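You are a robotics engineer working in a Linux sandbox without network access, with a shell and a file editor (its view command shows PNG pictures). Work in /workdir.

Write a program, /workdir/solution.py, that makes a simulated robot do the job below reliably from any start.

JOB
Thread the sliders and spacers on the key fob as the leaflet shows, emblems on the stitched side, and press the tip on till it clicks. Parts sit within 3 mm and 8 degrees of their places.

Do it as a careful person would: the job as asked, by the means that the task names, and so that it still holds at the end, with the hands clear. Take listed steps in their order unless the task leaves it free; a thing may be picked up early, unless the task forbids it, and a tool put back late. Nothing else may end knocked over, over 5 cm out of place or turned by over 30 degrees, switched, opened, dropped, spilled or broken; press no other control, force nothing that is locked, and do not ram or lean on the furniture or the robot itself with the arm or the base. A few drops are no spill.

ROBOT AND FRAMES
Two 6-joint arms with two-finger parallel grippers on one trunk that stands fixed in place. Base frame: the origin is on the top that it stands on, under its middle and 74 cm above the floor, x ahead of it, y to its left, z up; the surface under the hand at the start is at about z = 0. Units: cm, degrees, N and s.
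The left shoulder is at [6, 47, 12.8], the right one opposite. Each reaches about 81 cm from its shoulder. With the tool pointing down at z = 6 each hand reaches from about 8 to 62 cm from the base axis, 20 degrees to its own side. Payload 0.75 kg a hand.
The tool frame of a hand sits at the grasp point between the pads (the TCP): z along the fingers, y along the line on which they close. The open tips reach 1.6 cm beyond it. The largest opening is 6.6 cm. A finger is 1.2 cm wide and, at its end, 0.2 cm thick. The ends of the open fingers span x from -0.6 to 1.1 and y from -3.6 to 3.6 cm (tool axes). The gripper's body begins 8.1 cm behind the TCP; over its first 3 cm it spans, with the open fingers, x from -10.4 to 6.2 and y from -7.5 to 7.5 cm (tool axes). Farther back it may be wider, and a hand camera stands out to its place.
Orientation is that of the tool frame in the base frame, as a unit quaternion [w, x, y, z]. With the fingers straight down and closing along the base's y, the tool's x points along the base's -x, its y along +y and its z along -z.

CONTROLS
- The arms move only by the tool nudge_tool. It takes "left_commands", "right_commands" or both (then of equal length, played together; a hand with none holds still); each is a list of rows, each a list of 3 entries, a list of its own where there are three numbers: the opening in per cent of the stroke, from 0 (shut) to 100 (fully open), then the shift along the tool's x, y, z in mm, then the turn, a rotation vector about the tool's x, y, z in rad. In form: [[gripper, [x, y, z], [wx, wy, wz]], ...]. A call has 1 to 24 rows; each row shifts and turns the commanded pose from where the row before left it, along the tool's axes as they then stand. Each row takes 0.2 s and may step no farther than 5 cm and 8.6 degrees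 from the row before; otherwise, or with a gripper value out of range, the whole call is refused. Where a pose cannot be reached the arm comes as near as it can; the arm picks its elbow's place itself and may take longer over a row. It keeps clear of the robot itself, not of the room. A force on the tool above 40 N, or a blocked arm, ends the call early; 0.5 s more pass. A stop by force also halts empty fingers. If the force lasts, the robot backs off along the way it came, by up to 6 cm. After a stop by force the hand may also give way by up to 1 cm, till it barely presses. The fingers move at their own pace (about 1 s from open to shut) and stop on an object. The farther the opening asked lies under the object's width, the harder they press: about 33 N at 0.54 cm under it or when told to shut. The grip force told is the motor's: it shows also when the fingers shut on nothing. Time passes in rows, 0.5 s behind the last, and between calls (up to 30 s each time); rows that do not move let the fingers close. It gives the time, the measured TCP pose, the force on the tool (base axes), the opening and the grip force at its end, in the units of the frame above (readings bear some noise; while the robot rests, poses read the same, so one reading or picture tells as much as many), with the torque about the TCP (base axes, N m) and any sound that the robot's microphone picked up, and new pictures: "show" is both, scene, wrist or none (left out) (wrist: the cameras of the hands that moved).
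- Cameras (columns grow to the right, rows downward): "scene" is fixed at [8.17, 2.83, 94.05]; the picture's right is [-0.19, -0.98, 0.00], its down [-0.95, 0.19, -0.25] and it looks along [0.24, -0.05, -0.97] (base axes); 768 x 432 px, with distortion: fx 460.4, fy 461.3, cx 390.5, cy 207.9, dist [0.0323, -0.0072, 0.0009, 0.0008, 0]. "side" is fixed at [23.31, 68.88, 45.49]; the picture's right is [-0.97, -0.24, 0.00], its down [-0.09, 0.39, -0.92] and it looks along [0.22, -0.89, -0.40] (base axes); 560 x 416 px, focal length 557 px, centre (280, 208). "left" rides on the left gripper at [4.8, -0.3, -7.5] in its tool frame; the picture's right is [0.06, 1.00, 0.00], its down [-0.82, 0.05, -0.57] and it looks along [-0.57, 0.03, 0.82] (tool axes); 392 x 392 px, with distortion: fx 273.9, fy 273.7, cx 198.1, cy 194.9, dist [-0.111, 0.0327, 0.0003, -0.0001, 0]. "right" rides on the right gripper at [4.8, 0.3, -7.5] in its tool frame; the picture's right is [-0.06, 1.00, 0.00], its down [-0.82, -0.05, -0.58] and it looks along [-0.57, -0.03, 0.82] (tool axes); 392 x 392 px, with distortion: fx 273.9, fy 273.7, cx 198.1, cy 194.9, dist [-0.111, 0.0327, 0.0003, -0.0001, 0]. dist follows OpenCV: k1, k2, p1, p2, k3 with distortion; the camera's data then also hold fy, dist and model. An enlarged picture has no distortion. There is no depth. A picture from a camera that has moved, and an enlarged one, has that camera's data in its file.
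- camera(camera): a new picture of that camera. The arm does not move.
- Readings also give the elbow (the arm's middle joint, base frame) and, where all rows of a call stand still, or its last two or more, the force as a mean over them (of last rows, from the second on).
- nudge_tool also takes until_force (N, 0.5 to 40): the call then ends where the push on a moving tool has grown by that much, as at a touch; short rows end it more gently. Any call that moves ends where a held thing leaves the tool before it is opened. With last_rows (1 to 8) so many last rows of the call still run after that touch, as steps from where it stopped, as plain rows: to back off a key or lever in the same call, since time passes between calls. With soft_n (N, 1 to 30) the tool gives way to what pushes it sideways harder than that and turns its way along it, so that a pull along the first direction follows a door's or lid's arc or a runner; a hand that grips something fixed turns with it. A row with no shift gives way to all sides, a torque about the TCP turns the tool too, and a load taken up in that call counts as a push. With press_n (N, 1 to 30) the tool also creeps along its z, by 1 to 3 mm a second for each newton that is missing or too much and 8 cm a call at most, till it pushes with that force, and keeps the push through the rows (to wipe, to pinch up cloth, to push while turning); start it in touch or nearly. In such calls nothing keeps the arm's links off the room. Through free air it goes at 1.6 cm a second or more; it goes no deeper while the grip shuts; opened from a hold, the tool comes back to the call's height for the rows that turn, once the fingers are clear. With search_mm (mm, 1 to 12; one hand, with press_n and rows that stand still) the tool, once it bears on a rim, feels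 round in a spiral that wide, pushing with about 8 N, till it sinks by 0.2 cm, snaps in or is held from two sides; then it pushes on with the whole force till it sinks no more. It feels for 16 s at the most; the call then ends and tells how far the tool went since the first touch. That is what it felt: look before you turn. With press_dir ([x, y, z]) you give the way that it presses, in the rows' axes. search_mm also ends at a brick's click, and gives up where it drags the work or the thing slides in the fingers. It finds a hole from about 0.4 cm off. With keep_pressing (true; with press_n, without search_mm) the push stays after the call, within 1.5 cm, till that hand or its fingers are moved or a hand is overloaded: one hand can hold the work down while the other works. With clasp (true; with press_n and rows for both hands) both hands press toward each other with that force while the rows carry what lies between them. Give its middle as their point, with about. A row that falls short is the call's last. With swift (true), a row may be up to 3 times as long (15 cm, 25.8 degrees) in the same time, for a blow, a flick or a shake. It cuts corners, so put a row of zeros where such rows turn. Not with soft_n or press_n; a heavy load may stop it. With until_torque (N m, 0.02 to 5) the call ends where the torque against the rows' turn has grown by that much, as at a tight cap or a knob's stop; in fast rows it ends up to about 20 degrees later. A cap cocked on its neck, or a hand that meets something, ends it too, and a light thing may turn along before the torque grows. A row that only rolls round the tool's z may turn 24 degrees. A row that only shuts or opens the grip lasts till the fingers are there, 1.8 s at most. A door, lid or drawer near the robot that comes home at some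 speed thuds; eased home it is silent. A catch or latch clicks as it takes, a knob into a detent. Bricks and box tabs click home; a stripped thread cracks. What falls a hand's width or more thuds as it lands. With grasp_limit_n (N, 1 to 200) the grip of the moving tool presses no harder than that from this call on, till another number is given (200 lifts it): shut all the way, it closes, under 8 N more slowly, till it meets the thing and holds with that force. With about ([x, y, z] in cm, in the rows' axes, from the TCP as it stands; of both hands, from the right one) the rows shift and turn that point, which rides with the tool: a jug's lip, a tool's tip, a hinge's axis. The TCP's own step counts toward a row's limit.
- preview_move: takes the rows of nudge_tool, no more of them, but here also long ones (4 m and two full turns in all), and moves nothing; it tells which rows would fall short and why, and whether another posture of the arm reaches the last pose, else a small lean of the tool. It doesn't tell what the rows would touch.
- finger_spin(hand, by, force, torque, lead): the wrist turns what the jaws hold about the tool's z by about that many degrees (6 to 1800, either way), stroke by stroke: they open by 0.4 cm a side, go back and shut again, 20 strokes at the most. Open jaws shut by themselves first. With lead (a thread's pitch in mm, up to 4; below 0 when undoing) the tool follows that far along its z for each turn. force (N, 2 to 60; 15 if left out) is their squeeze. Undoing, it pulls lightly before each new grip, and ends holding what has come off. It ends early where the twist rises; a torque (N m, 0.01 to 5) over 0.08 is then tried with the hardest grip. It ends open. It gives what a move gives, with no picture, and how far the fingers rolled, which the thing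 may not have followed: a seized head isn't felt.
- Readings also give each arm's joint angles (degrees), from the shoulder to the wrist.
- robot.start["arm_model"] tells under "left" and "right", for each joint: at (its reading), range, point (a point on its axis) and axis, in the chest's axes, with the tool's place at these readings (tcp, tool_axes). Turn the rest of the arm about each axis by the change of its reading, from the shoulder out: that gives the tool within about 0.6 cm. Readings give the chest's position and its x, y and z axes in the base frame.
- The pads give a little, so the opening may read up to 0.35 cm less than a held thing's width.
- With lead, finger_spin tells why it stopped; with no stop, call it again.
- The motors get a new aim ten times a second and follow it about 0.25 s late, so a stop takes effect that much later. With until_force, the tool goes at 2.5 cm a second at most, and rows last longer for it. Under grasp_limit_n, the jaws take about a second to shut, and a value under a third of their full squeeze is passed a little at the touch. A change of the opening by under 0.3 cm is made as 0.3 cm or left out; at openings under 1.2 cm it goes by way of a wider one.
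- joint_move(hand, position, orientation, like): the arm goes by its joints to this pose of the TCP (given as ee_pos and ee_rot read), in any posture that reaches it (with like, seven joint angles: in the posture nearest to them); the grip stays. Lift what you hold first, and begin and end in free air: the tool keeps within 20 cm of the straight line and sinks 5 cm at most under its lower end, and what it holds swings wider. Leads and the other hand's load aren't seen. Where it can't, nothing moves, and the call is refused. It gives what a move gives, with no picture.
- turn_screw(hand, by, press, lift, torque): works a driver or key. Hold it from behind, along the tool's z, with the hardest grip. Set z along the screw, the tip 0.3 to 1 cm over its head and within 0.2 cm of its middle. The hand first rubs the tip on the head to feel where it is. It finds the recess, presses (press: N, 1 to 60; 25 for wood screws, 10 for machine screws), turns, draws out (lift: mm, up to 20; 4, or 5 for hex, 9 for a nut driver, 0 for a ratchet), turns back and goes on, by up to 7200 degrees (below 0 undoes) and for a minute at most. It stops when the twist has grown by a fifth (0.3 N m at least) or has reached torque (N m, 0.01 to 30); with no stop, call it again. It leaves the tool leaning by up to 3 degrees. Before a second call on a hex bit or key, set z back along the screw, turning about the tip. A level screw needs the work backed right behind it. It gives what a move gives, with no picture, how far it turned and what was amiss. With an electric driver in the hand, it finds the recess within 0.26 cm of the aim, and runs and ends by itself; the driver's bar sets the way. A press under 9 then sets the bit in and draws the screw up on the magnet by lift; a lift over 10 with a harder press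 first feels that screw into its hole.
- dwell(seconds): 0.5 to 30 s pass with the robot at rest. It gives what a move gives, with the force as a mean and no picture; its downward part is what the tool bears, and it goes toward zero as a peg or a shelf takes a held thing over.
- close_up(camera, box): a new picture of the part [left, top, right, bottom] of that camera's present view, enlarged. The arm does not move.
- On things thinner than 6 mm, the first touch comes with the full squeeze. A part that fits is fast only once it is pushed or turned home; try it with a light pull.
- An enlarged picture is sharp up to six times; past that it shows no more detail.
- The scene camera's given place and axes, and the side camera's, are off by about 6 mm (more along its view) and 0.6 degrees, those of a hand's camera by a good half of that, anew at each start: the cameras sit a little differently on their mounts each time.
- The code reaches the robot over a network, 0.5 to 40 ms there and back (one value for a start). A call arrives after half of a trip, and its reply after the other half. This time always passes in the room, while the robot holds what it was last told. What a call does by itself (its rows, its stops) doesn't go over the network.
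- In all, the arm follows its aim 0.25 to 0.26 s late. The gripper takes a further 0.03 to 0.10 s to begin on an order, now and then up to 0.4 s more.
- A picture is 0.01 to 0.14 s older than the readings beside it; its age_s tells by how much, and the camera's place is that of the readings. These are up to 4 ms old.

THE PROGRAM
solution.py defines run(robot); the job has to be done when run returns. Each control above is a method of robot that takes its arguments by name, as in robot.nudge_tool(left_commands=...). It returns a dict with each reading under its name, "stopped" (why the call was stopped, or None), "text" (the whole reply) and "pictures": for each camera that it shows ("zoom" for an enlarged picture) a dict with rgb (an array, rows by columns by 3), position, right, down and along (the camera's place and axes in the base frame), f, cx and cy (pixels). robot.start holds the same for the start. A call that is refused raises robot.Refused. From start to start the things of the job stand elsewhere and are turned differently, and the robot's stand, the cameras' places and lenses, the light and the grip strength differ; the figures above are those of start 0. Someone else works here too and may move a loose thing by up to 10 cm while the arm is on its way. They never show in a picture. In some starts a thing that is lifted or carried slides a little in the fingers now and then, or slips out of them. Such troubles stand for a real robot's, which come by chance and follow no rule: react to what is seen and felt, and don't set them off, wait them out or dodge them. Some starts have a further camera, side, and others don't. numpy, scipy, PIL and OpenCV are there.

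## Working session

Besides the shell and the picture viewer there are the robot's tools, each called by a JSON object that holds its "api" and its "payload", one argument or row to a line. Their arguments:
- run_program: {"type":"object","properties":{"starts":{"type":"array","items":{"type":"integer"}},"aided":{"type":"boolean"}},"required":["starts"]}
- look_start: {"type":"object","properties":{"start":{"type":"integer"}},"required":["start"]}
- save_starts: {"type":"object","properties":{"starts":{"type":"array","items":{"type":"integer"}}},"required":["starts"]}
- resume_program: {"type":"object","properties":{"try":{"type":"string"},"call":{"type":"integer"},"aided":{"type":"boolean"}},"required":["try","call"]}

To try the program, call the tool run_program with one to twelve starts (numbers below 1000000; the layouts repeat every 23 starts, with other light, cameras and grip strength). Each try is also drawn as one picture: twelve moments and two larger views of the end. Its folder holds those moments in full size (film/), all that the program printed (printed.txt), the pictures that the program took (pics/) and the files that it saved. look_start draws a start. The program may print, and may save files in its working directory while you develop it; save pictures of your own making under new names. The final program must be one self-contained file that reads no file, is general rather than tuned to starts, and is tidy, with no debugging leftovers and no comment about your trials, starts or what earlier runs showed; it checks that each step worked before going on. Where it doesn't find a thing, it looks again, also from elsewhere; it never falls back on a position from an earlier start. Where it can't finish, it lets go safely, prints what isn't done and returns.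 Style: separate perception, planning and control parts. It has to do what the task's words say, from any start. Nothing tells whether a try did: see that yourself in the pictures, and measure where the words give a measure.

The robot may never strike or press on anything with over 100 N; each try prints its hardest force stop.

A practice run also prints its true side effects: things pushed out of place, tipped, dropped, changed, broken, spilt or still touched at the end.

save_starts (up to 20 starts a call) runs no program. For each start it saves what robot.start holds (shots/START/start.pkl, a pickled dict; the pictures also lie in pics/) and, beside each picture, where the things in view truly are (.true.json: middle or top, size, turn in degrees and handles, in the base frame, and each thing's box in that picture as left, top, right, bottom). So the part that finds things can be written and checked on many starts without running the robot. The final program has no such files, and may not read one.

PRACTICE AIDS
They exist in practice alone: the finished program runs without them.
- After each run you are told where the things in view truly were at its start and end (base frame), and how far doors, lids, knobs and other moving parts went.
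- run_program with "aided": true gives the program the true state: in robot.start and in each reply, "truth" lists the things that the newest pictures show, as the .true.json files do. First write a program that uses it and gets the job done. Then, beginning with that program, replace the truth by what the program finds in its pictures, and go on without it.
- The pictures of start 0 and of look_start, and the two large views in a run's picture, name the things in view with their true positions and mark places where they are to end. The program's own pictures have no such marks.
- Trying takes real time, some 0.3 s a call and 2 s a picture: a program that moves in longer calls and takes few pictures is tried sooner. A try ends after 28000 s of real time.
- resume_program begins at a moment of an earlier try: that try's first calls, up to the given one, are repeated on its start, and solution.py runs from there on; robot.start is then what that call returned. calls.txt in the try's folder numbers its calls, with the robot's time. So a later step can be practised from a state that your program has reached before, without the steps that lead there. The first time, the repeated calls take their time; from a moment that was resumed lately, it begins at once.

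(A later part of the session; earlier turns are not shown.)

View /workdir/v/a.png

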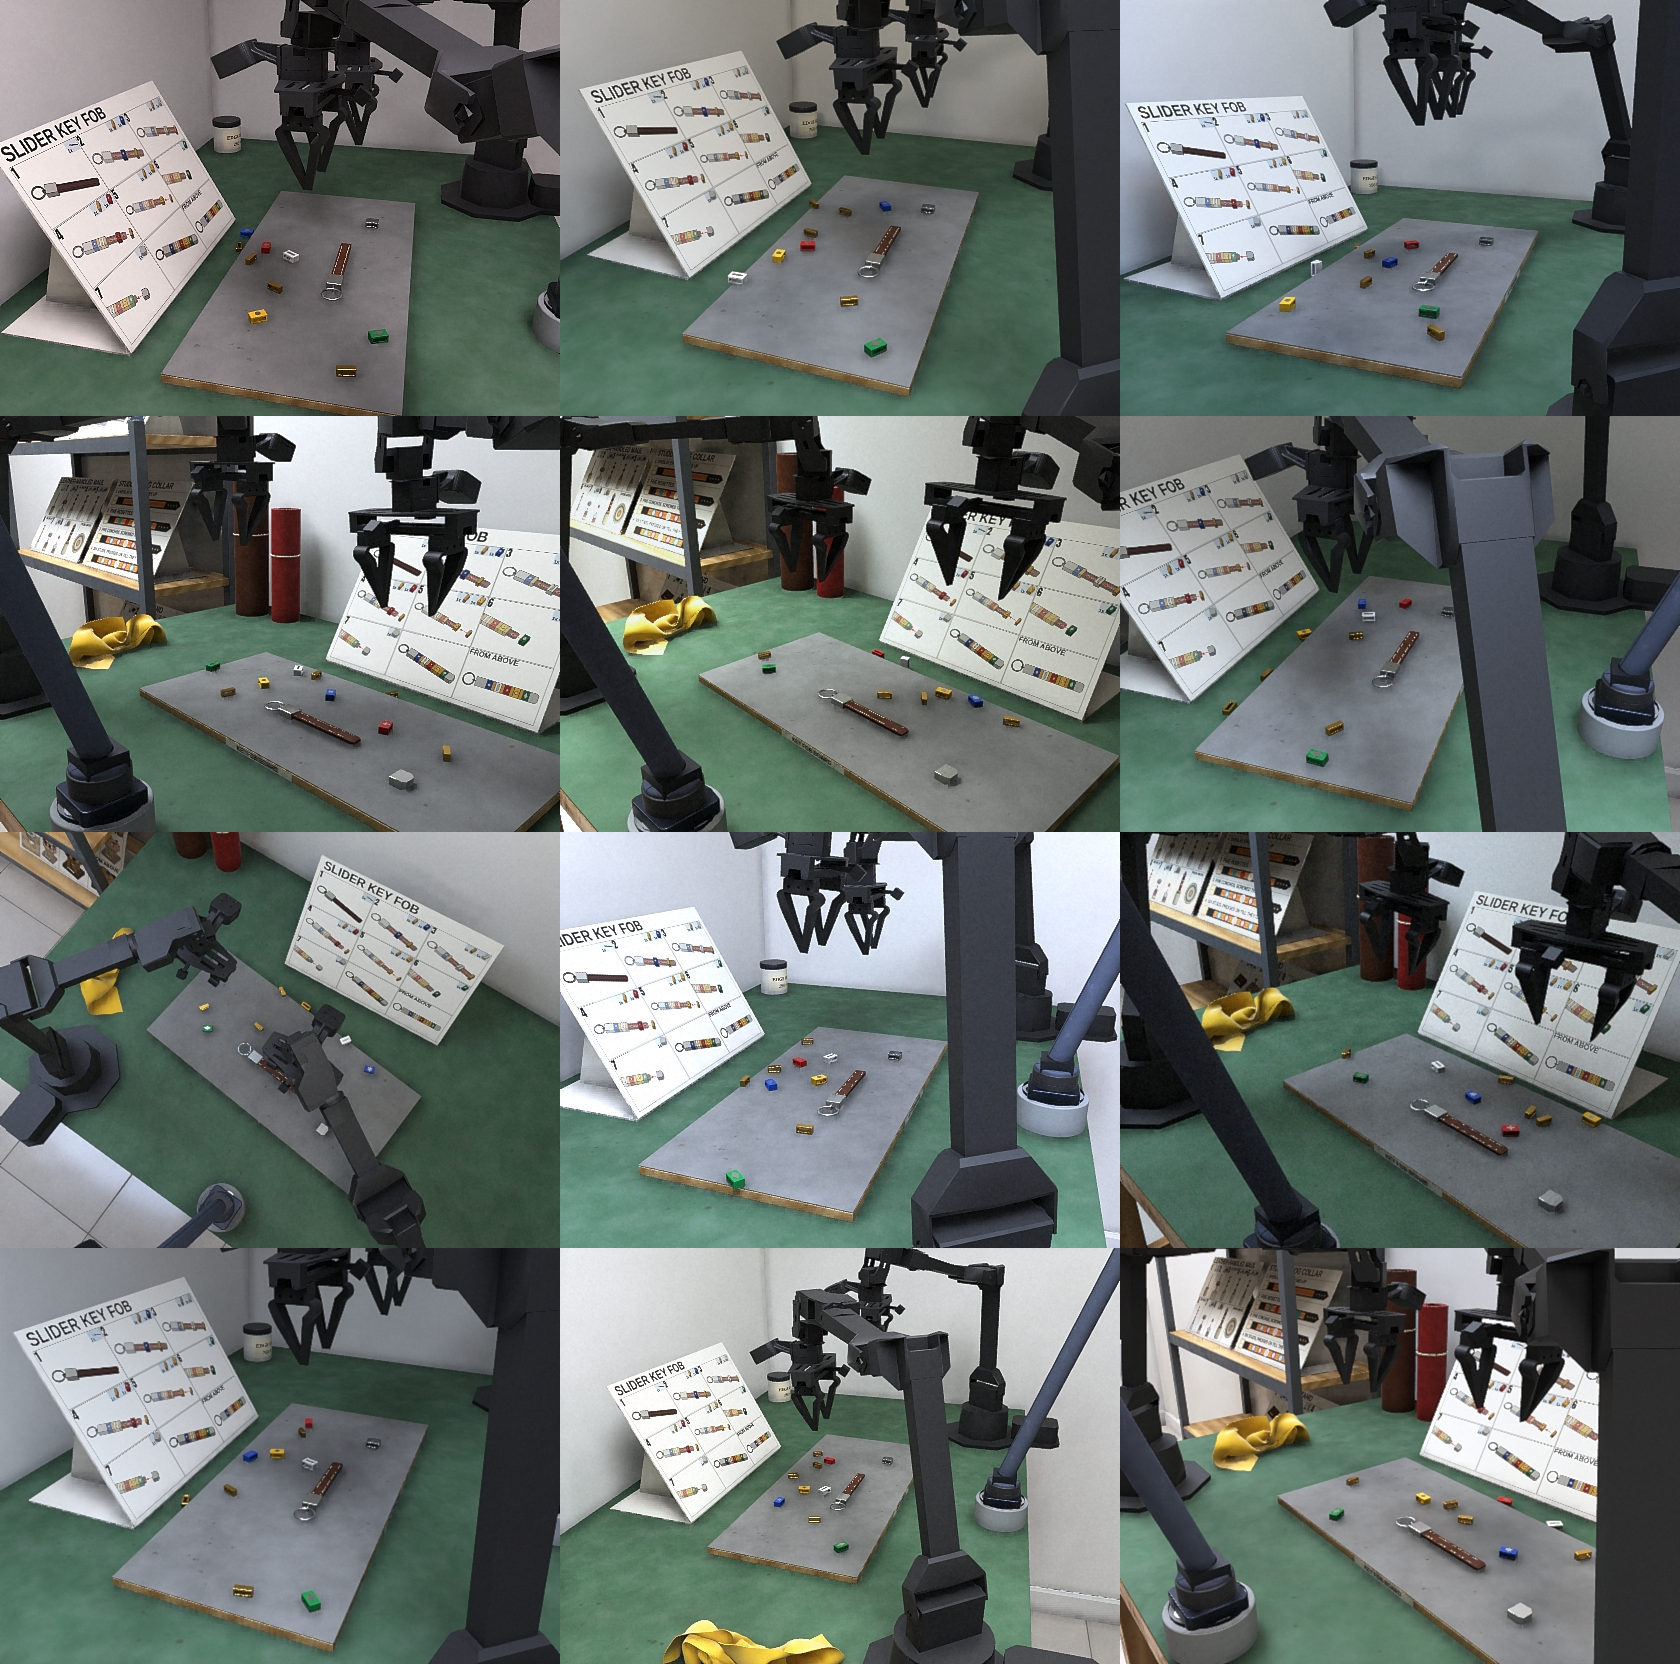

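```bash
cd /workdir; cat > solution.py <<'EOF'
import numpy as np, pickle, time
from scipy.spatial.transform import Rotation as Rot
def pose(r,h):
    T=np.eye(4); q=r[h+'_ee_rot']; T[:3,:3]=Rot.from_quat([q[1],q[2],q[3],q[0]]).as_matrix(); T[:3,3]=r[h+'_ee_pos']; return T
def strip(r):
    o={k:v for k,v in r.items() if k!='pictures'}
    o['pictures']={c:{k:v for k,v in p.items() if k!='rgb'} for c,p in r.get('pictures',{}).items()}
    return o
def run(robot):
    log=[]; cmd={h:pose(robot.start,h) for h in ('left','right')}
    log.append(('start',dict(cmd),strip(robot.start)))
    def go(h,T,tag,grip=100,show=None,n=None):
        D=np.linalg.inv(cmd[h])@T
        w=Rot.from_matrix(D[:3,:3]).as_rotvec()
        n=n or max(1,int(np.ceil(max(np.linalg.norm(D[:3,3])/2.5,np.linalg.norm(w)/0.13))))
        rows=[];cur=np.eye(4)
        for i in range(1,n+1):
            N=np.eye(4);N[:3,:3]=Rot.from_rotvec(w*i/n).as_matrix();N[:3,3]=D[:3,3]*i/n
            d=np.linalg.inv(cur)@N;cur=N
            rows.append([grip,(d[:3,3]*10).tolist(),Rot.from_matrix(d[:3,:3]).as_rotvec().tolist()])
        kw={h+'_commands':rows}
        if show: kw['show']=show
        t=time.time()
        r=robot.nudge_tool(**kw); cmd[h]=T.copy()
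        log.append((tag,dict(cmd),strip(r)))
        E=np.linalg.inv(T)@pose(r,h)
        print(tag,r['time'],np.round(T[:3,3],2),np.round(pose(r,h)[:3,3]-T[:3,3],2),np.round(np.degrees(Rot.from_matrix(E[:3,:3]).as_rotvec()),1),r[h+'_force'],r['stopped'],round(time.time()-t,2))
        return r
    def mk(p,yaw,lean=0):
        T=np.eye(4);T[:3,:3]=(Rot.from_euler('z',yaw,degrees=True)*Rot.from_euler('y',180+lean,degrees=True)).as_matrix();T[:3,3]=p;return T
    for i in range(2): go('right',cmd['right'],'zero')
    go('left',mk([25,35,20],0),'park')
    r=go('right',mk([30,-8,10],-90),'to',show='wrist')
    print(r.keys()); print(r['truth'])
    for i in range(3): go('right',cmd['right'],'zero')
    for ax in range(3):
        for s in [1]*8+[-1]*16+[1]*8:
            T=cmd['right'].copy();T[ax,3]+=0.1*s
            go('right',T,'ax%d'%ax)
    r=robot.close_up(camera='right',box=[100,100,300,300]); print(r.keys()); print(r.get('truth'))
    print(robot.preview_move(right_commands=[[100,[0,0,0],[0,0,0]],[100,[500,0,0],[0,0,0]]]))
    pickle.dump(log,open('log.pkl','wb'))
EOF
```

```text
(no output)
```

{"api": "run_program", "payload": {
  "starts": [1],
  "aided": true
}}

```text
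start 1: the program ran to its end; ended at 81 s after 105 calls; force stops 0; side effects: none; picture: runs/004_start1/film.png
truly, at the start (base frame, cm): slider key fob middle [32.7, 3.7, 2.0], turned 90.0 degrees; blue slider middle [36.8, -13.2, 2.0], turned 38.0 degrees; brass spacer middle [49.3, -9.5, 2.0], turned 56.0 degrees; white slider middle [49.3, 19.1, 2.0], turned -88.0 degrees; brass spacer middle [42.8, -8.2, 2.0], turned -105.0 degrees; red slider middle [43.9, 6.5, 2.0], turned -70.0 degrees; brass spacer middle [32.8, 19.3, 2.0], turned 120.0 degrees; yellow slider middle [46.7, 11.1, 2.0], turned 7.0 degrees; brass spacer middle [45.3, 1.9, 2.0], turned -99.0 degrees; green slider middle [26.8, 27.6, 2.0], turned -36.0 degrees; silver strap tip middle [29.2, -14.9, 2.0], turned -90.0 degrees; key fob board middle [35.7, 2.2, 0.7], turned -90.0 degrees; key fob leaflet middle [65.8, -2.3, 13.3], turned -93.0 degrees
truly, at the end (base frame, cm): slider key fob middle [32.7, 3.7, 2.0], turned 90.0 degrees; blue slider middle [36.8, -13.2, 2.0], turned 38.0 degrees; brass spacer middle [49.3, -9.5, 2.0], turned 56.0 degrees; white slider middle [49.3, 19.1, 2.0], turned -88.0 degrees; brass spacer middle [42.8, -8.2, 2.0], turned -105.0 degrees; red slider middle [43.9, 6.5, 2.0], turned -70.0 degrees; brass spacer middle [32.8, 19.3, 2.0], turned 120.0 degrees; yellow slider middle [46.7, 11.1, 2.0], turned 7.0 degrees; brass spacer middle [45.3, 1.9, 2.0], turned -99.0 degrees; green slider middle [26.8, 27.6, 2.0], turned -36.0 degrees; silver strap tip middle [29.2, -14.9, 2.0], turned -90.0 degrees; key fob board middle [35.7, 2.2, 0.7], turned -90.0 degrees; yellow duster middle [31.2, 55.9, 2.3], its own corners [[42.1,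 58.5, 0.2], [32.7, 56.9, 0.1], [23.5, 46.8, 0.1], [33.2, 58.8, 6.2]], 20% lying open; key fob leaflet middle [65.8, -2.3, 13.3], turned -93.0 degrees
ies_open': 0.2}, {'name': 'key fob leaflet', 'centre': [65.8, -2.3, 13.3], 'size': [42.0, 19.3, 26.5], 'yaw': -93.0, 'tilt': 0, 'foot_top_z': [0.0, 26.5]}]
{'stopped': None, 'text': 'right hand would fall short: row 2 (row 2: the arm is stretched; short by 36.2 cm and 0.0 degrees; no clear posture reaches the last pose from here)', 'right hand would fall short': 'row 2 (row 2: the arm is stretched; short by 36.2 cm and 0.0 degrees; no clear posture reaches the last pose from here)', 'truth': [{'name': 'slider key fob', 'centre': [32.7, 3.7, 2.0], 'size': [1.1, 3.3, 17.8], 'yaw': 90.0, 'tilt': 90, 'foot_top_z': [1.4, 2.5]}, {'name': 'blue slider', 'centre': [36.8, -13.2, 2.0], 'size': [1.4, 2.3, 1.1], 'yaw': 38.0, 'tilt': 0, 'foot_top_z': [1.4, 2.5]}, {'name': 'brass spacer', 'centre': [49.3, -9.5, 2.0], 'size': [0.8, 2.3, 1.1], 'yaw': 56.0, 'tilt': 0, 'foot_top_z': [1.4, 2.5]}, {'name': 'white slider', 'centre': [49.3, 19.1, 2.0], 'size': [1.4, 2.3, 1.1], 'yaw': -88.0, 'tilt': 0, 'foot_top_z': [1.4, 2.5]}, {'name': 'brass spacer', 'centre': [42.8, -8.2, 2.0], 'size': [0.8, 2.3, 1.1], 'yaw': -105.0, 'tilt': 0, 'foot_top_z': [1.4, 2.5]}, {'name': 'red slider', 'centre': [43.9, 6.5, 2.0], 'size': [1.4, 2.3, 1.1], 'yaw': -70.0, 'tilt': 0, 'foot_top_z': [1.4, 2.5]}, {'name': 'brass spacer', 'centre': [32.8, 19.3, 2.0], 'size': [0.8, 2.3, 1.1], 'yaw': 120.0, 'tilt': 0, 'foot_top_z': [1.4, 2.5]}, {'name': 'yellow slider', 'centre': [46.7, 11.1, 2.0], 'size': [1.4, 2.3, 1.1], 'yaw': 7.0, 'tilt': 0, 'foot_top_z': [1.4, 2.5]}, {'name': 'brass spacer', 'centre': [45.3, 1.9, 2.0], 'size': [0.8, 2.3, 1.1], 'yaw': -99.0, 'tilt': 0, 'foot_top_z':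 [1.4, 2.5]}, {'name': 'green slider', 'centre': [26.8, 27.6, 2.0], 'size': [1.4, 2.3, 1.1], 'yaw': -36.0, 'tilt': 0, 'foot_top_z': [1.4, 2.5]}, {'name': 'silver strap tip', 'centre': [29.2, -14.9, 2.0], 'size': [1.1, 2.3, 2.1], 'yaw': -90.0, 'tilt': 90, 'foot_top_z': [1.4, 2.5]}, {'name': 'key fob board', 'centre': [35.7, 2.2, 0.7], 'size': [60.0, 28.0, 1.4], 'yaw': -90.0, 'tilt': 0, 'foot_top_z': [0.0, 1.4]}, {'name': 'yellow duster', 'centre': [31.2, 55.9, 2.3], 'corners': [[18.5, 52.3, 1.7], [23.5, 46.8, 0.1], [41.4, 55.2, 0.4], [42.1, 58.5, 0.2]], 'top_z': 6.5, 'own_corners': [[42.1, 58.5, 0.2], [32.7, 56.9, 0.1], [23.5, 46.8, 0.1], [33.2, 58.8, 6.2]], 'lies_open': 0.2}, {'name': 'key fob leaflet', 'centre': [65.8, -2.3, 13.3], 'size': [42.0, 19.3, 26.5], 'yaw': -93.0, 'tilt': 0, 'foot_top_z': [0.0, 26.5]}], 'pictures': {}}
```

```bash
cd /workdir; cut -c1-260 runs/004_start1/printed.txt | head -108; ls runs/004_start1 runs/004_start1/pics
```

```text
zero 0.8 [ 31.1  -16.63  22.49] [ 0.   -0.02  0.  ] [-0. -0.  0.] [2.0, 2.3, 1.9] None 1.33
zero 1.5 [ 31.1  -16.63  22.49] [-0.01 -0.02  0.  ] [-0. -0.  0.] [2.0, 2.3, 0.6] None 1.1
park 4.1 [25. 35. 20.] [ 0.17 -0.17  0.14] [ 0.3 -0.3 -0. ] [6.0, -4.0, 2.5] None 3.37
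to 7.2 [30. -8. 10.] [-0.01 -0.21  0.22] [ 0.2 -0.2 -0.3] [-4.7, -9.9, -1.1] None 5.61
dict_keys(['stopped', 'text', 'time', 'left_ee_pos', 'left_ee_rot', 'left_force', 'left_moment', 'left_opening', 'left_finger_force', 'left_joint angles', 'left_elbow', 'right_ee_pos', 'right_ee_rot', 'right_force', 'right_moment', 'right_opening', 'right_fing
[{'name': 'slider key fob', 'centre': [32.7, 3.7, 2.0], 'size': [1.1, 3.3, 17.8], 'yaw': 90.0, 'tilt': 90, 'foot_top_z': [1.4, 2.5]}, {'name': 'blue slider', 'centre': [36.8, -13.2, 2.0], 'size': [1.4, 2.3, 1.1], 'yaw': 38.0, 'tilt': 0, 'foot_top_z': [1.4, 2.5
zero 8.0 [30. -8. 10.] [ 0.   -0.19  0.2 ] [ 0.1 -0.2 -0.4] [-4.9, -8.8, -0.1] None 1.95
zero 8.7 [30. -8. 10.] [ 0.01 -0.17  0.2 ] [ 0.1 -0.2 -0.4] [-5.3, -9.1, -0.3] None 1.04
zero 9.4 [30. -8. 10.] [ 0.02 -0.16  0.21] [ 0.1 -0.2 -0.4] [-4.7, -7.9, -0.3] None 0.96
ax0 10.2 [30.1 -8.  10. ] [-0.07 -0.14  0.14] [ 0.1 -0.2 -0.4] [-5.3, -8.5, 0.1] None 1.14
ax0 10.9 [30.2 -8.  10. ] [-0.14 -0.1   0.18] [ 0.1 -0.1 -0.4] [-4.6, -7.4, -1.2] None 1.11
ax0 11.7 [30.3 -8.  10. ] [-0.06 -0.12  0.17] [-0.  -0.2 -0.3] [-6.7, -9.9, 0.0] None 1.22
ax0 12.4 [30.4 -8.  10. ] [-0.15 -0.11  0.18] [-0.  -0.2 -0.3] [-6.9, -9.7, -1.1] None 1.21
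ax0 13.2 [30.5 -8.  10. ] [-0.25 -0.1   0.11] [ 0.1 -0.2 -0.3] [-5.6, -9.3, -1.3] None 2.25
ax0 13.9 [30.6 -8.  10. ] [-0.24 -0.02  0.1 ] [-0.  -0.2 -0.3] [-6.7, -9.8, -1.7] None 0.98
ax0 14.7 [30.7 -8.  10. ] [-0.26 -0.05  0.1 ] [-0.  -0.2 -0.3] [-7.1, -9.1, -1.9] None 0.96
ax0 15.4 [30.8 -8.  10. ] [-0.25  0.02  0.06] [-0.   0.  -0.3] [-6.1, -8.9, -1.1] None 0.98
ax0 16.2 [30.7 -8.  10. ] [-0.14  0.03  0.06] [-0.   0.  -0.3] [-2.2, -4.5, -0.5] None 1.3
ax0 16.9 [30.6 -8.  10. ] [-0.03  0.03  0.06] [-0.   0.  -0.3] [-2.9, -4.7, 0.0] None 1.28
ax0 17.7 [30.5 -8.  10. ] [0.06 0.03 0.06] [-0.   0.  -0.3] [2.5, 1.7, 2.1] None 1.28
ax0 18.4 [30.4 -8.  10. ] [0.16 0.03 0.05] [-0.   0.  -0.3] [1.8, 1.7, 1.2] None 2.16
ax0 19.1 [30.3 -8.  10. ] [0.21 0.02 0.03] [-0.  -0.2 -0.3] [4.5, 5.2, 3.1] None 1.13
ax0 19.9 [30.2 -8.  10. ] [0.2  0.09 0.  ] [-0.   0.  -0.3] [4.3, 5.8, 3.1] None 1.39
ax0 20.6 [30.1 -8.  10. ] [ 0.26  0.11 -0.01] [-0.  -0.2 -0.3] [3.9, 4.5, 1.7] None 0.91
ax0 21.4 [30. -8. 10.] [ 0.17  0.   -0.24] [ 0.2 -0.4 -0.3] [6.4, 8.6, 1.4] None 1.37
ax0 22.1 [29.9 -8.  10. ] [ 0.21 -0.07 -0.33] [ 0.3 -0.5 -0.3] [6.1, 9.5, 0.9] None 1.31
ax0 22.9 [29.8 -8.  10. ] [ 0.18  0.   -0.34] [ 0.3 -0.5 -0.3] [5.9, 10.0, 1.0] None 1.17
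ax0 23.6 [29.7 -8.  10. ] [ 0.24 -0.04 -0.39] [ 0.3 -0.6 -0.3] [6.9, 10.6, 0.1] None 2.17
ax0 24.4 [29.6 -8.  10. ] [ 0.22  0.02 -0.45] [ 0.3 -0.6 -0.3] [6.9, 10.2, 0.9] None 0.83
ax0 25.1 [29.5 -8.  10. ] [ 0.15 -0.08 -0.6 ] [ 0.5 -0.8 -0.3] [9.2, 12.4, -1.5] None 0.99
ax0 25.9 [29.4 -8.  10. ] [ 0.24 -0.09 -0.59] [ 0.5 -0.8 -0.3] [7.7, 12.2, -0.2] None 1.07
ax0 26.6 [29.3 -8.  10. ] [ 0.13 -0.01 -0.57] [ 0.4 -0.7 -0.3] [7.3, 11.0, -0.7] None 0.88
ax0 27.4 [29.2 -8.  10. ] [ 0.07  0.   -0.68] [ 0.6 -0.9 -0.3] [7.4, 13.1, -2.1] None 1.11
ax0 28.1 [29.3 -8.  10. ] [-0.06 -0.03 -0.61] [ 0.4 -0.9 -0.3] [5.9, 10.0, -1.2] None 1.17
ax0 28.9 [29.4 -8.  10. ] [-0.16 -0.04 -0.6 ] [ 0.4 -0.7 -0.3] [-0.3, -0.4, -3.5] None 2.29
ax0 29.6 [29.5 -8.  10. ] [-0.25 -0.03 -0.59] [ 0.4 -0.7 -0.3] [1.1, 3.3, -2.2] None 1.23
ax0 30.3 [29.6 -8.  10. ] [-0.3  -0.09 -0.59] [ 0.3 -0.8 -0.4] [-1.0, 0.6, -3.3] None 0.88
ax0 31.1 [29.7 -8.  10. ] [-0.23 -0.07 -0.43] [ 0.3 -0.6 -0.4] [-3.9, -4.3, -3.0] None 0.87
ax0 31.8 [29.8 -8.  10. ] [-0.29 -0.06 -0.4 ] [ 0.3 -0.6 -0.4] [-3.1, -5.5, -3.5] None 0.86
ax0 32.6 [29.9 -8.  10. ] [-0.2  -0.05 -0.31] [ 0.2 -0.4 -0.3] [-2.9, -5.9, -3.4] None 0.91
ax0 33.3 [30. -8. 10.] [-0.25 -0.02 -0.22] [ 0.1 -0.2 -0.4] [-5.1, -7.1, -3.1] None 1.22
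ax1 34.1 [30.  -7.9 10. ] [-0.18 -0.08 -0.11] [-0.  -0.2 -0.4] [-4.4, -8.1, -3.1] None 1.98
ax1 34.8 [30.  -7.8 10. ] [-0.15 -0.13 -0.05] [-0.  -0.2 -0.4] [-5.7, -8.7, -2.5] None 0.92
ax1 35.6 [30.  -7.7 10. ] [-0.08 -0.12  0.09] [-0.2  0.  -0.4] [-5.8, -9.7, -2.6] None 1.22
ax1 36.3 [30.  -7.6 10. ] [-0.01 -0.08  0.15] [-0.2  0.  -0.3] [-5.8, -10.1, -2.0] None 1.02
ax1 37.0 [30.  -7.5 10. ] [-0.01 -0.17  0.11] [-0.  -0.2 -0.4] [-5.7, -10.5, -1.2] None 1.11
ax1 37.8 [30.  -7.4 10. ] [ 0.07 -0.11  0.15] [-0.2  0.  -0.4] [-6.2, -11.6, -2.8] None 0.76
ax1 38.5 [30.  -7.3 10. ] [ 0.13 -0.16  0.12] [-0.2  0.  -0.3] [-6.3, -11.9, -1.9] None 1.15
ax1 39.3 [30.  -7.2 10. ] [ 0.09 -0.21  0.16] [-0.2  0.  -0.3] [-5.5, -10.3, -2.9] None 2.37
ax1 40.0 [30.  -7.3 10. ] [ 0.1  -0.08  0.13] [-0.2  0.  -0.3] [-6.3, -10.2, -1.7] None 1.22
ax1 40.8 [30.  -7.4 10. ] [0.1  0.03 0.14] [-0.2  0.  -0.3] [-2.0, -2.6, 1.1] None 1.19
ax1 41.5 [30.  -7.5 10. ] [0.1  0.13 0.13] [-0.2  0.  -0.3] [-1.1, -1.7, 0.4] None 1.21
ax1 42.3 [30.  -7.6 10. ] [0.1  0.22 0.13] [-0.2  0.  -0.3] [-1.3, -2.6, -1.1] None 1.22
ax1 43.0 [30.  -7.7 10. ] [0.09 0.3  0.1 ] [-0.2  0.  -0.3] [4.3, 4.4, 2.1] None 1.28
ax1 43.8 [30.  -7.8 10. ] [ 0.02  0.28 -0.03] [-0.  -0.2 -0.3] [4.1, 8.1, 1.4] None 1.3
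ax1 44.5 [30.  -7.9 10. ] [-0.04  0.18 -0.3 ] [ 0.2 -0.5 -0.4] [5.1, 10.0, 1.2] None 2.1
ax1 45.3 [30. -8. 10.] [-0.03  0.19 -0.43] [ 0.3 -0.6 -0.4] [6.3, 11.3, -0.1] None 1.03
ax1 46.0 [30.  -8.1 10. ] [-0.03  0.18 -0.5 ] [ 0.3 -0.8 -0.4] [6.9, 12.1, 0.2] None 1.19
ax1 46.8 [30.  -8.2 10. ] [-0.03  0.2  -0.63] [ 0.3 -0.8 -0.4] [6.9, 13.2, -0.4] None 1.26
ax1 47.5 [30.  -8.3 10. ] [-0.04  0.22 -0.55] [ 0.4 -0.7 -0.3] [7.9, 12.9, -0.8] None 1.34
ax1 48.2 [30.  -8.4 10. ] [-0.15  0.18 -0.6 ] [ 0.4 -0.9 -0.3] [7.7, 13.5, -0.7] None 1.29
ax1 49.0 [30.  -8.5 10. ] [-0.15  0.18 -0.56] [ 0.4 -0.9 -0.3] [7.1, 13.0, 0.2] None 1.14
ax1 49.7 [30.  -8.6 10. ] [-0.16  0.17 -0.61] [ 0.6 -0.9 -0.3] [7.7, 13.9, -0.8] None 2.23
ax1 50.5 [30.  -8.7 10. ] [-0.09  0.17 -0.59] [ 0.4 -0.9 -0.3] [7.5, 12.8, -0.2] None 1.18
ax1 51.2 [30.  -8.8 10. ] [-0.07  0.13 -0.7 ] [ 0.6 -0.9 -0.3] [7.7, 13.7, -0.9] None 1.11
ax1 52.0 [30.  -8.7 10. ] [-0.07  0.02 -0.69] [ 0.4 -0.9 -0.3] [3.6, 7.0, -2.8] None 1.0
ax1 52.7 [30.  -8.6 10. ] [-0.07 -0.07 -0.68] [ 0.4 -0.9 -0.3] [2.2, 3.3, -3.9] None 1.05
ax1 53.5 [30.  -8.5 10. ] [-0.05 -0.14 -0.6 ] [ 0.4 -0.7 -0.3] [-2.0, -2.4, -4.3] None 1.08
ax1 54.2 [30.  -8.4 10. ] [-0.03 -0.2  -0.55] [ 0.4 -0.7 -0.3] [-2.1, -4.2, -3.6] None 1.08
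ax1 55.0 [30.  -8.3 10. ] [ 0.09 -0.12 -0.19] [ 0.2 -0.4 -0.3] [-3.3, -5.6, -3.9] None 1.99
ax1 55.7 [30.  -8.2 10. ] [ 0.1  -0.2  -0.17] [ 0.1 -0.4 -0.3] [-2.0, -4.9, -2.0] None 1.36
ax1 56.5 [30.  -8.1 10. ] [ 0.06 -0.11 -0.04] [-0.  -0.2 -0.3] [-5.4, -9.4, -2.8] None 1.38
ax1 57.2 [30. -8. 10.] [ 0.11 -0.15  0.06] [-0.2  0.  -0.3] [-5.9, -10.0, -1.5] None 1.32
ax2 57.9 [30.  -8.  10.1] [ 0.11 -0.16 -0.03] [-0.1 -0.1 -0.3] [-4.6, -7.7, -2.7] None 0.97
ax2 58.7 [30.  -8.  10.2] [ 0.08 -0.19 -0.12] [-0.  -0.2 -0.3] [-4.4, -7.9, -2.9] None 1.22
ax2 59.4 [30.  -8.  10.3] [ 0.05 -0.21 -0.21] [ 0.1 -0.2 -0.3] [-4.4, -6.3, -4.0] None 1.22
ax2 60.2 [30.  -8.  10.4] [ 0.07 -0.2  -0.2 ] [ 0.1 -0.2 -0.3] [-3.9, -6.5, -1.7] None 2.28
ax2 60.9 [30.  -8.  10.5] [ 0.07 -0.19 -0.22] [ 0.1 -0.4 -0.3] [-4.1, -7.9, -3.5] None 1.2
ax2 61.7 [30.  -8.  10.6] [ 0.06 -0.21 -0.22] [ 0.2 -0.5 -0.3] [-4.3, -7.7, -3.5] None 1.19
ax2 62.4 [30.  -8.  10.7] [ 0.1  -0.16 -0.15] [ 0.1 -0.4 -0.3] [-3.7, -6.9, -4.1] None 0.83
ax2 63.2 [30.  -8.  10.8] [ 0.1  -0.15 -0.24] [ 0.1 -0.4 -0.3] [-0.8, -2.4, -2.5] None 1.03
ax2 63.9 [30.  -8.  10.7] [ 0.1  -0.14 -0.13] [ 0.1 -0.4 -0.3] [-0.9, -1.9, -1.6] None 1.06
ax2 64.7 [30.  -8.  10.6] [ 0.1  -0.14 -0.03] [ 0.1 -0.4 -0.3] [-0.4, -0.6, 0.4] None 1.07
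ax2 65.4 [30.  -8.  10.5] [ 0.13 -0.05  0.07] [-0.  -0.2 -0.3] [1.3, 2.2, 2.2] None 2.44
ax2 66.2 [30.  -8.  10.4] [0.17 0.01 0.15] [-0.1 -0.1 -0.3] [1.3, 3.0, 3.3] None 1.21
ax2 66.9 [30.  -8.  10.3] [0.16 0.02 0.24] [-0.1 -0.1 -0.3] [-2.7, -4.1, 2.0] None 1.27
ax2 67.6 [30.  -8.  10.2] [0.16 0.06 0.33] [-0.2  0.  -0.3] [0.3, 0.2, 3.5] None 1.34
ax2 68.4 [30.  -8.  10.1] [0.17 0.13 0.43] [-0.3  0.2 -0.3] [0.8, 2.1, 3.4] None 1.1
ax2 69.1 [30. -8. 10.] [0.19 0.17 0.5 ] [-0.3  0.3 -0.3] [0.9, 0.0, 3.4] None 1.02
ax2 69.9 [30.  -8.   9.9] [0.2  0.18 0.58] [-0.3  0.3 -0.3] [0.1, 1.2, 3.8] None 1.66
ax2 70.6 [30.  -8.   9.8] [0.22 0.2  0.6 ] [-0.4  0.4 -0.3] [0.2, 1.4, 3.0] None 3.41
ax2 71.4 [30.  -8.   9.7] [0.18 0.13 0.55] [-0.3  0.3 -0.3] [0.8, 2.0, 3.1] None 1.89
ax2 72.1 [30.  -8.   9.6] [0.2  0.21 0.54] [-0.4  0.4 -0.3] [1.1, 2.3, 4.9] None 1.86
ax2 72.9 [30.  -8.   9.5] [0.15 0.11 0.52] [-0.3  0.3 -0.3] [1.6, 0.8, 4.1] None 1.54
ax2 73.6 [30.  -8.   9.4] [0.12 0.09 0.44] [-0.3  0.3 -0.3] [1.4, 2.2, 3.3] None 1.44
ax2 74.3 [30.  -8.   9.3] [0.13 0.11 0.52] [-0.3  0.3 -0.3] [0.1, 0.6, 4.6] None 1.72
ax2 75.1 [30.  -8.   9.2] [0.16 0.13 0.49] [-0.3  0.3 -0.3] [-0.1, 0.9, 4.8] None 1.91
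ax2 75.8 [30.  -8.   9.3] [0.14 0.11 0.35] [-0.3  0.3 -0.3] [2.8, 1.6, 3.4] None 3.05
ax2 76.6 [30.  -8.   9.4] [0.14 0.1  0.24] [-0.3  0.3 -0.3] [0.4, 0.0, 2.0] None 1.91
ax2 77.3 [30.  -8.   9.5] [0.12 0.09 0.13] [-0.2  0.2 -0.3] [-0.2, -0.7, 0.5] None 2.12
ax2 78.1 [30.  -8.   9.6] [0.07 0.02 0.02] [-0.1 -0.1 -0.3] [-3.3, -5.4, -0.5] None 2.14
ax2 78.8 [30.  -8.   9.7] [ 0.06  0.   -0.08] [-0.1 -0.1 -0.3] [0.1, -2.5, -0.7] None 1.18
ax2 79.6 [30.  -8.   9.8] [ 0.04 -0.03 -0.18] [-0.  -0.2 -0.3] [-0.3, -2.0, -1.8] None 1.2
ax2 80.3 [30.  -8.   9.9] [ 0.01 -0.07 -0.27] [-0.  -0.2 -0.3] [0.0, -0.4, -2.0] None 1.1
ax2 81.1 [30. -8. 10.] [-0.01 -0.12 -0.33] [ 0.1 -0.4 -0.3] [-4.7, -6.4, -3.0] None 1.94
dict_keys(['stopped', 'text', '1.90 times; it has an f, cx and cy of its own', 'truth', 'pictures'])
[{'name': 'slider key fob', 'centre': [32.7, 3.7, 2.0], 'size': [1.1, 3.3, 17.8], 'yaw': 90.0, 'tilt': 90, 'foot_top_z': [1.4, 2.5]}, {'name': 'blue slider', 'centre': [36.8, -13.2, 2.0], 'size': [1.4, 2.3, 1.1], 'yaw': 38.0, 'tilt': 0, 'foot_top_z': [1.4, 2.5
{'stopped': None, 'text': 'right hand would fall short: row 2 (row 2: the arm is stretched; short by 36.2 cm and 0.0 degrees; no clear posture reaches the last pose from here)', 'right hand would fall short': 'row 2 (row 2: the arm is stretched; short by 36.2 
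runs/004_start1:
calls.txt
film
film.png
log.pkl
pics
printed.txt
solution.py

runs/004_start1/pics:
000_left.json
000_left.png
000_right.json
000_right.png
000_scene.json
000_scene.png
000_side.json
000_side.png
004_right.json
004_right.png
119_zoom.json
119_zoom.png
```

```bash
cd /workdir; cat > kin.py <<'EOF'
import numpy as np
from scipy.spatial.transform import Rotation as Rot
def pose(r,h):
    T=np.eye(4); q=r[h+'_ee_rot']; T[:3,:3]=Rot.from_quat([q[1],q[2],q[3],q[0]]).as_matrix(); T[:3,3]=r[h+'_ee_pos']; return T
IDX=[0,1,3,4,5,6]
class Arm:
    def __init__(s,start,h):
        m=start['arm_model'][h]
        s.at=np.radians(np.array(m['at'])[IDX]); s.pt=np.array(m['point'])[IDX]+[0,0,12.82]; s.ax=np.array(m['axis'])[IDX]; s.ax/=np.linalg.norm(s.ax,axis=1)[:,None]
        s.T0=np.eye(4); s.T0[:3,:3]=Rot.from_matrix(np.array(m['tool_axes']).T).as_matrix(); s.T0[:3,3]=np.array(m['tcp'])+[0,0,12.82]
    def fk(s,q,jac=False):
        T=np.eye(4);A=[];P=[]
        for a,p,d in zip(s.ax,s.pt,q-s.at):
            A.append(T[:3,:3]@a);P.append(T[:3,:3]@p+T[:3,3])
            R=Rot.from_rotvec(a*d).as_matrix();M=np.eye(4);M[:3,:3]=R;M[:3,3]=p-R@p;T=T@M
        T=T@s.T0
        if jac:
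            A=np.array(A);P=np.array(P)
            return T,np.vstack([np.cross(A,T[:3,3]-P).T,A.T])
        return T
    def ik(s,T,q):
        q=q.copy()
        for i in range(20):
            F,J=s.fk(q,True)
            e=np.r_[T[:3,3]-F[:3,3],Rot.from_matrix(T[:3,:3]@F[:3,:3].T).as_rotvec()]
            q+=np.linalg.solve(J,e)
            if np.abs(e).max()<1e-6:break
        return q
EOF
python3 -c "
from kin import *
import pickle
np.set_printoptions(precision=2,suppress=True,linewidth=200)
L=pickle.load(open('runs/004_start1/log.pkl','rb'))
A=Arm(L[0][2],'right')
for tag,c,r in L:
    q=np.radians(np.array(r['right_joint angles'])[IDX])
    qc=A.ik(c['right'],q); qm=A.ik(pose(r,'right'),q)
    print(tag,np.degrees(qc),np.degrees(qm-qc),np.degrees(q-qm).round(1))
" | awk 'NR<8 || NR%2==0'
```

```text
start [50.43  7.2  81.61  0.02 91.96 50.05] [0. 0. 0. 0. 0. 0.] [-0.   0.  -0.   0.1  0.  -0.1]
zero [50.43  7.2  81.61  0.02 91.96 50.05] [-0.02 -0.03  0.04 -0.   -0.01 -0.02] [-0.   0.  -0.   0.1  0.1 -0.1]
zero [50.43  7.2  81.61  0.02 91.96 50.05] [-0.01 -0.04  0.06 -0.   -0.01 -0.01] [-0.  -0.1 -0.1  0.1 -0.  -0.1]
park [50.43  7.2  81.61  0.02 91.96 50.05] [-0.01 -0.04  0.06 -0.   -0.01 -0.01] [-0.  -0.1 -0.1  0.1 -0.  -0.1]
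to [ 58.39  22.44  83.61   0.02  73.9  148.34] [-0.15 -0.32  0.07  0.05  0.47 -0.49] [ 0.1 -0.  -0.1 -0.1  0.1  0. ]
zero [ 58.39  22.44  83.61   0.02  73.9  148.34] [-0.1  -0.25 -0.   -0.06  0.5  -0.49] [ 0.  0. -0.  0. -0.  0.]
zero [ 58.39  22.44  83.61   0.02  73.9  148.34] [-0.1  -0.21 -0.07 -0.06  0.52 -0.48] [ 0. -0. -0.  0. -0.  0.]
zero [ 58.39  22.44  83.61   0.02  73.9  148.34] [-0.1  -0.19 -0.12 -0.06  0.56 -0.49] [ 0.  -0.1  0.   0.  -0.1  0. ]
ax0 [ 58.17  22.64  83.3    0.02  74.02 148.13] [ 0.07 -0.32  0.16  0.03  0.28 -0.34] [ 0.1  0.1 -0.1 -0.   0.1  0.1]
ax0 [ 57.96  22.84  82.98   0.02  74.14 147.92] [ 0.12 -0.33  0.17 -0.09  0.3  -0.18] [ 0.  -0.   0.1  0.1 -0.  -0. ]
ax0 [ 57.75  23.05  82.65   0.02  74.26 147.71] [ 0.28 -0.24  0.18 -0.09  0.19 -0.02] [-0.  -0.   0.1  0.1 -0.1 -0.1]
ax0 [ 57.54  23.25  82.33   0.02  74.38 147.5 ] [ 0.28 -0.25  0.29  0.   -0.03 -0.05] [-0.   0.  -0.  -0.   0.1  0.1]
ax0 [ 57.75  23.05  82.65   0.02  74.26 147.71] [ 0.05 -0.01 -0.1   0.    0.11 -0.27] [-0.  -0.   0.  -0.   0.   0.1]
ax0 [ 57.96  22.84  82.98   0.02  74.14 147.92] [-0.15  0.18 -0.39  0.    0.21 -0.47] [-0.  -0.   0.  -0.   0.1  0.1]
ax0 [ 58.17  22.64  83.3    0.02  74.02 148.13] [-0.15  0.35 -0.55  0.    0.21 -0.48] [-0.   0.  -0.  -0.   0.1  0. ]
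ax0 [ 58.39  22.44  83.61   0.02  73.9  148.34] [-0.18  0.61 -0.5  -0.01  0.36 -0.5 ] [-0.  -0.1  0.1 -0.  -0.1  0.1]
ax0 [ 58.6   22.25  83.92   0.02  73.79 148.55] [-0.2   0.75 -0.51  0.02  0.35 -0.53] [ 0.   0.  -0.  -0.   0.1  0.1]
ax0 [ 58.82  22.05  84.23   0.02  73.67 148.77] [-0.2   0.97 -0.65 -0.07  0.4  -0.5 ] [-0.  -0.1  0.1  0.  -0.1  0. ]
ax0 [ 59.03  21.86  84.54   0.02  73.56 148.98] [-0.31  1.04 -0.47 -0.01  0.38 -0.64] [-0.   0.   0.  -0.   0.1  0.1]
ax0 [ 59.25  21.66  84.84   0.02  73.45 149.2 ] [-0.09  1.14 -0.45  0.03  0.36 -0.42] [ 0. -0.  0. -0. -0.  0.]
ax0 [ 59.03  21.86  84.54   0.02  73.56 148.98] [ 0.16  0.67  0.14 -0.03  0.02 -0.16] [ 0.   0.1 -0.1  0.   0.1 -0. ]
ax0 [ 58.82  22.05  84.23   0.02  73.67 148.77] [ 0.33  0.46  0.45 -0.15 -0.05 -0.04] [-0.  -0.  -0.1  0.1  0.1 -0. ]
ax0 [ 58.6   22.25  83.92   0.02  73.79 148.55] [ 0.3   0.32  0.3  -0.06  0.11 -0.09] [ 0.  -0.1  0.1  0.  -0.1  0. ]
ax0 [ 58.39  22.44  83.61   0.02  73.9  148.34] [ 0.28  0.01  0.43 -0.06 -0.18 -0.11] [ 0.   0.  -0.1 -0.1  0.2  0.1]
ax1 [ 58.52  22.77  83.1    0.02  74.09 148.47] [ 0.11 -0.24  0.48 -0.09 -0.1  -0.27] [-0.  -0.  -0.1 -0.   0.  -0. ]
ax1 [ 58.65  23.09  82.58   0.02  74.28 148.6 ] [ 0.02 -0.28  0.14 -0.14  0.05 -0.27] [-0.1 -0.  -0.   0.   0.1 -0.1]
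ax1 [ 58.78  23.42  82.06   0.02  74.48 148.73] [-0.09 -0.25  0.1  -0.14  0.07 -0.45] [-0.1  0.  -0.1  0.   0.1 -0.1]
ax1 [ 58.9   23.74  81.53   0.02  74.68 148.86] [-0.17 -0.4   0.32 -0.14 -0.01 -0.46] [-0.   0.1 -0.1  0.   0.  -0. ]
ax1 [ 58.78  23.42  82.06   0.02  74.48 148.73] [-0.03  0.02 -0.31 -0.14  0.2  -0.31] [-0. -0.  0.  0.  0. -0.]
ax1 [ 58.65  23.09  82.58   0.02  74.28 148.6 ] [ 0.1   0.33 -0.79 -0.14  0.37 -0.19] [-0. -0.  0.  0.  0. -0.]
ax1 [ 58.52  22.77  83.1    0.02  74.09 148.47] [ 0.2   0.58 -0.87 -0.09  0.43 -0.1 ] [-0.   0.1 -0.1 -0.   0.2  0. ]
ax1 [ 58.39  22.44  83.61   0.02  73.9  148.34] [ 0.18  0.99 -0.72 -0.07  0.45 -0.2 ] [ 0.  -0.   0.  -0.1  0.   0.1]
ax1 [ 58.26  22.12  84.12   0.02  73.71 148.21] [ 0.23  1.21 -0.67 -0.16  0.32 -0.13] [ 0.   0.1 -0.1  0.   0.1  0. ]
ax1 [ 58.12  21.8   84.62   0.02  73.53 148.08] [ 0.33  1.11 -0.57 -0.13  0.42  0.05] [-0.1 -0.   0.   0.   0.  -0. ]
ax1 [ 57.99  21.49  85.13   0.02  73.34 147.94] [ 0.28  1.15 -0.6   0.01  0.5  -0.05] [ 0.  -0.   0.1 -0.1 -0.   0.1]
ax1 [ 57.85  21.17  85.62   0.02  73.16 147.81] [ 0.16  1.23 -0.53  0.01  0.36 -0.17] [ 0.1 -0.1  0.  -0.1 -0.   0.1]
ax1 [ 57.99  21.49  85.13   0.02  73.34 147.94] [ 0.09  0.84  0.03 -0.14  0.1  -0.2 ] [ 0.  -0.  -0.1  0.   0.1 -0. ]
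ax1 [ 58.12  21.8   84.62   0.02  73.53 148.08] [-0.08  0.51  0.3  -0.05  0.03 -0.39] [ 0.1 -0.  -0.  -0.1  0.   0. ]
ax1 [ 58.26  22.12  84.12   0.02  73.71 148.21] [-0.18  0.13  0.14 -0.15  0.12 -0.46] [ 0.   0.  -0.1  0.   0.1 -0.1]
ax1 [ 58.39  22.44  83.61   0.02  73.9  148.34] [-0.16 -0.22  0.23 -0.14 -0.1  -0.44] [-0.   0.1 -0.1  0.   0.1 -0. ]
ax2 [ 58.39  22.34  83.38   0.02  74.23 148.34] [-0.17 -0.07  0.35 -0.09 -0.14 -0.47] [-0.   0.  -0.  -0.   0.1  0. ]
ax2 [ 58.39  22.23  83.16   0.02  74.57 148.34] [-0.18  0.02  0.37 -0.06 -0.14 -0.49] [-0.   0.1 -0.1 -0.1  0.2  0. ]
ax2 [ 58.39  22.13  82.92   0.02  74.91 148.34] [-0.15  0.17  0.18 -0.12  0.16 -0.44] [-0.   0.  -0.1  0.   0.   0. ]
ax2 [ 58.39  22.03  82.69   0.02  75.24 148.34] [-0.14  0.24  0.1  -0.15  0.05 -0.43] [-0.   0.  -0.1  0.   0.1 -0. ]
ax2 [ 58.39  22.13  82.92   0.02  74.91 148.34] [-0.14  0.15 -0.17 -0.15  0.41 -0.42] [-0.1  0.  -0.1  0.   0.1 -0. ]
ax2 [ 58.39  22.23  83.16   0.02  74.57 148.34] [-0.13  0.13 -0.5  -0.12  0.4  -0.42] [ 0.  -0.1  0.  -0.  -0.1  0.1]
ax2 [ 58.39  22.34  83.38   0.02  74.23 148.34] [-0.07  0.03 -0.7  -0.14  0.58 -0.36] [-0.  -0.1  0.   0.  -0.   0. ]
ax2 [ 58.39  22.44  83.61   0.02  73.9  148.34] [-0.05 -0.1  -0.84 -0.11  0.49 -0.34] [-0.  -0.   0.  -0.   0.1 -0. ]
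ax2 [ 58.39  22.55  83.83   0.02  73.57 148.34] [-0.05 -0.15 -0.95 -0.14  0.54 -0.33] [-0.  -0.  -0.1  0.   0.1 -0. ]
ax2 [ 58.39  22.67  84.06   0.02  73.24 148.34] [-0.02 -0.13 -0.87 -0.14  0.44 -0.3 ] [-0.1 -0.   0.   0.   0.1 -0. ]
ax2 [ 58.39  22.78  84.27   0.02  72.9  148.34] [-0.02 -0.28 -0.43 -0.11  0.27 -0.32] [ 0.  -0.  -0.  -0.   0.1 -0. ]
ax2 [ 58.39  22.89  84.49   0.02  72.57 148.34] [-0.04 -0.21 -0.65 -0.11  0.41 -0.33] [ 0.1  0.  -0.  -0.   0.  -0. ]
ax2 [ 58.39  22.78  84.27   0.02  72.9  148.34] [-0.04 -0.13 -0.27 -0.11 -0.05 -0.33] [ 0.1  0.1 -0.1 -0.   0.1 -0. ]
ax2 [ 58.39  22.67  84.06   0.02  73.24 148.34] [-0.01  0.11 -0.21 -0.12  0.13 -0.3 ] [ 0.  -0.1  0.1 -0.  -0.1 -0. ]
ax2 [ 58.39  22.55  83.83   0.02  73.57 148.34] [-0.03  0.18  0.07 -0.09 -0.11 -0.32] [ 0. -0. -0. -0.  0. -0.]
ax2 [ 58.39  22.44  83.61   0.02  73.9  148.34] [-0.01  0.23  0.28 -0.15 -0.13 -0.29] [ 0.   0.  -0.1  0.   0.  -0.1]
```

```bash
cd /workdir; cat > boxfit.py <<'EOF'
from kin import *
import pickle, json, cv2
from scipy.optimize import least_squares
np.set_printoptions(precision=2,suppress=True,linewidth=200)
def corners(t):
    s=np.array(t['size'])/2; R=Rot.from_euler('z',t['yaw'],degrees=True).as_matrix()
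    if t['tilt']==90: s=s[[2,1,0]]
    return np.array([[a,b,c] for a in(-1,1) for b in(-1,1) for c in(-1,1)])*s@R.T+t['centre']
def fit(i,c):
    d=pickle.load(open(f'shots/{i}/start.pkl','rb')); p=d['pictures'][c]
    th=[t for t in json.load(open(f'shots/{i}/pics/000_{c}.true.json'))['things'] if ('slider' in t['name'] or 'spacer' in t['name'] or 'tip' in t['name']) and (t['tilt']==0 or 'fob' in t['name'] or 'tip' in t['name'])]
    if len(th)<4: return None
    for t in th:
        if abs(t['centre'][2]-2)<.06: t['centre'][2]=1.96
    R0=np.array([p['right'],p['down'],p['along']]).T
    K=np.array([[p['f'],0,p['cx']],[0,p.get('fy',p['f']),p['cy']],[0,0,1]])
    def res(x):
        R=Rot.from_rotvec(x[3:]).as_matrix()@R0; o=p['position']+x[:3]; out=[]
        for t in th:
            X=(corners(t)-o)@R
            u=cv2.projectPoints(X,np.zeros(3),np.zeros(3),K,p.get('dist',np.zeros(5)))[0][:,0]
            out+=list(np.r_[u.min(0),u.max(0)]-t['box'])
        return np.array(out)
    r=least_squares(res,np.zeros(6),loss='soft_l1')
    return r.x,np.std(r.fun),len(th),d
if __name__=='__main__':
  for c in ('left','right','scene'):
    for i in range(26):
        o=fit(i,c)
        if o: print(c,i,o[0][:3],np.degrees(o[0][3:]),round(o[1],2),o[2],o[3].get(c+'_joint angles'))
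EOF
python3 boxfit.py
```

```text
Traceback (most recent call last):
  File "/workdir/boxfit.py", line 29, in <module>
    o=fit(i,c)
  File "/workdir/boxfit.py", line 24, in fit
    r=least_squares(res,np.zeros(6),loss='soft_l1')
  File "/workdir/boxfit.py", line 22, in res
    out+=list(np.r_[u.min(0),u.max(0)]-t['box'])
                                       ~^^^^^^^
KeyError: 'box'
```

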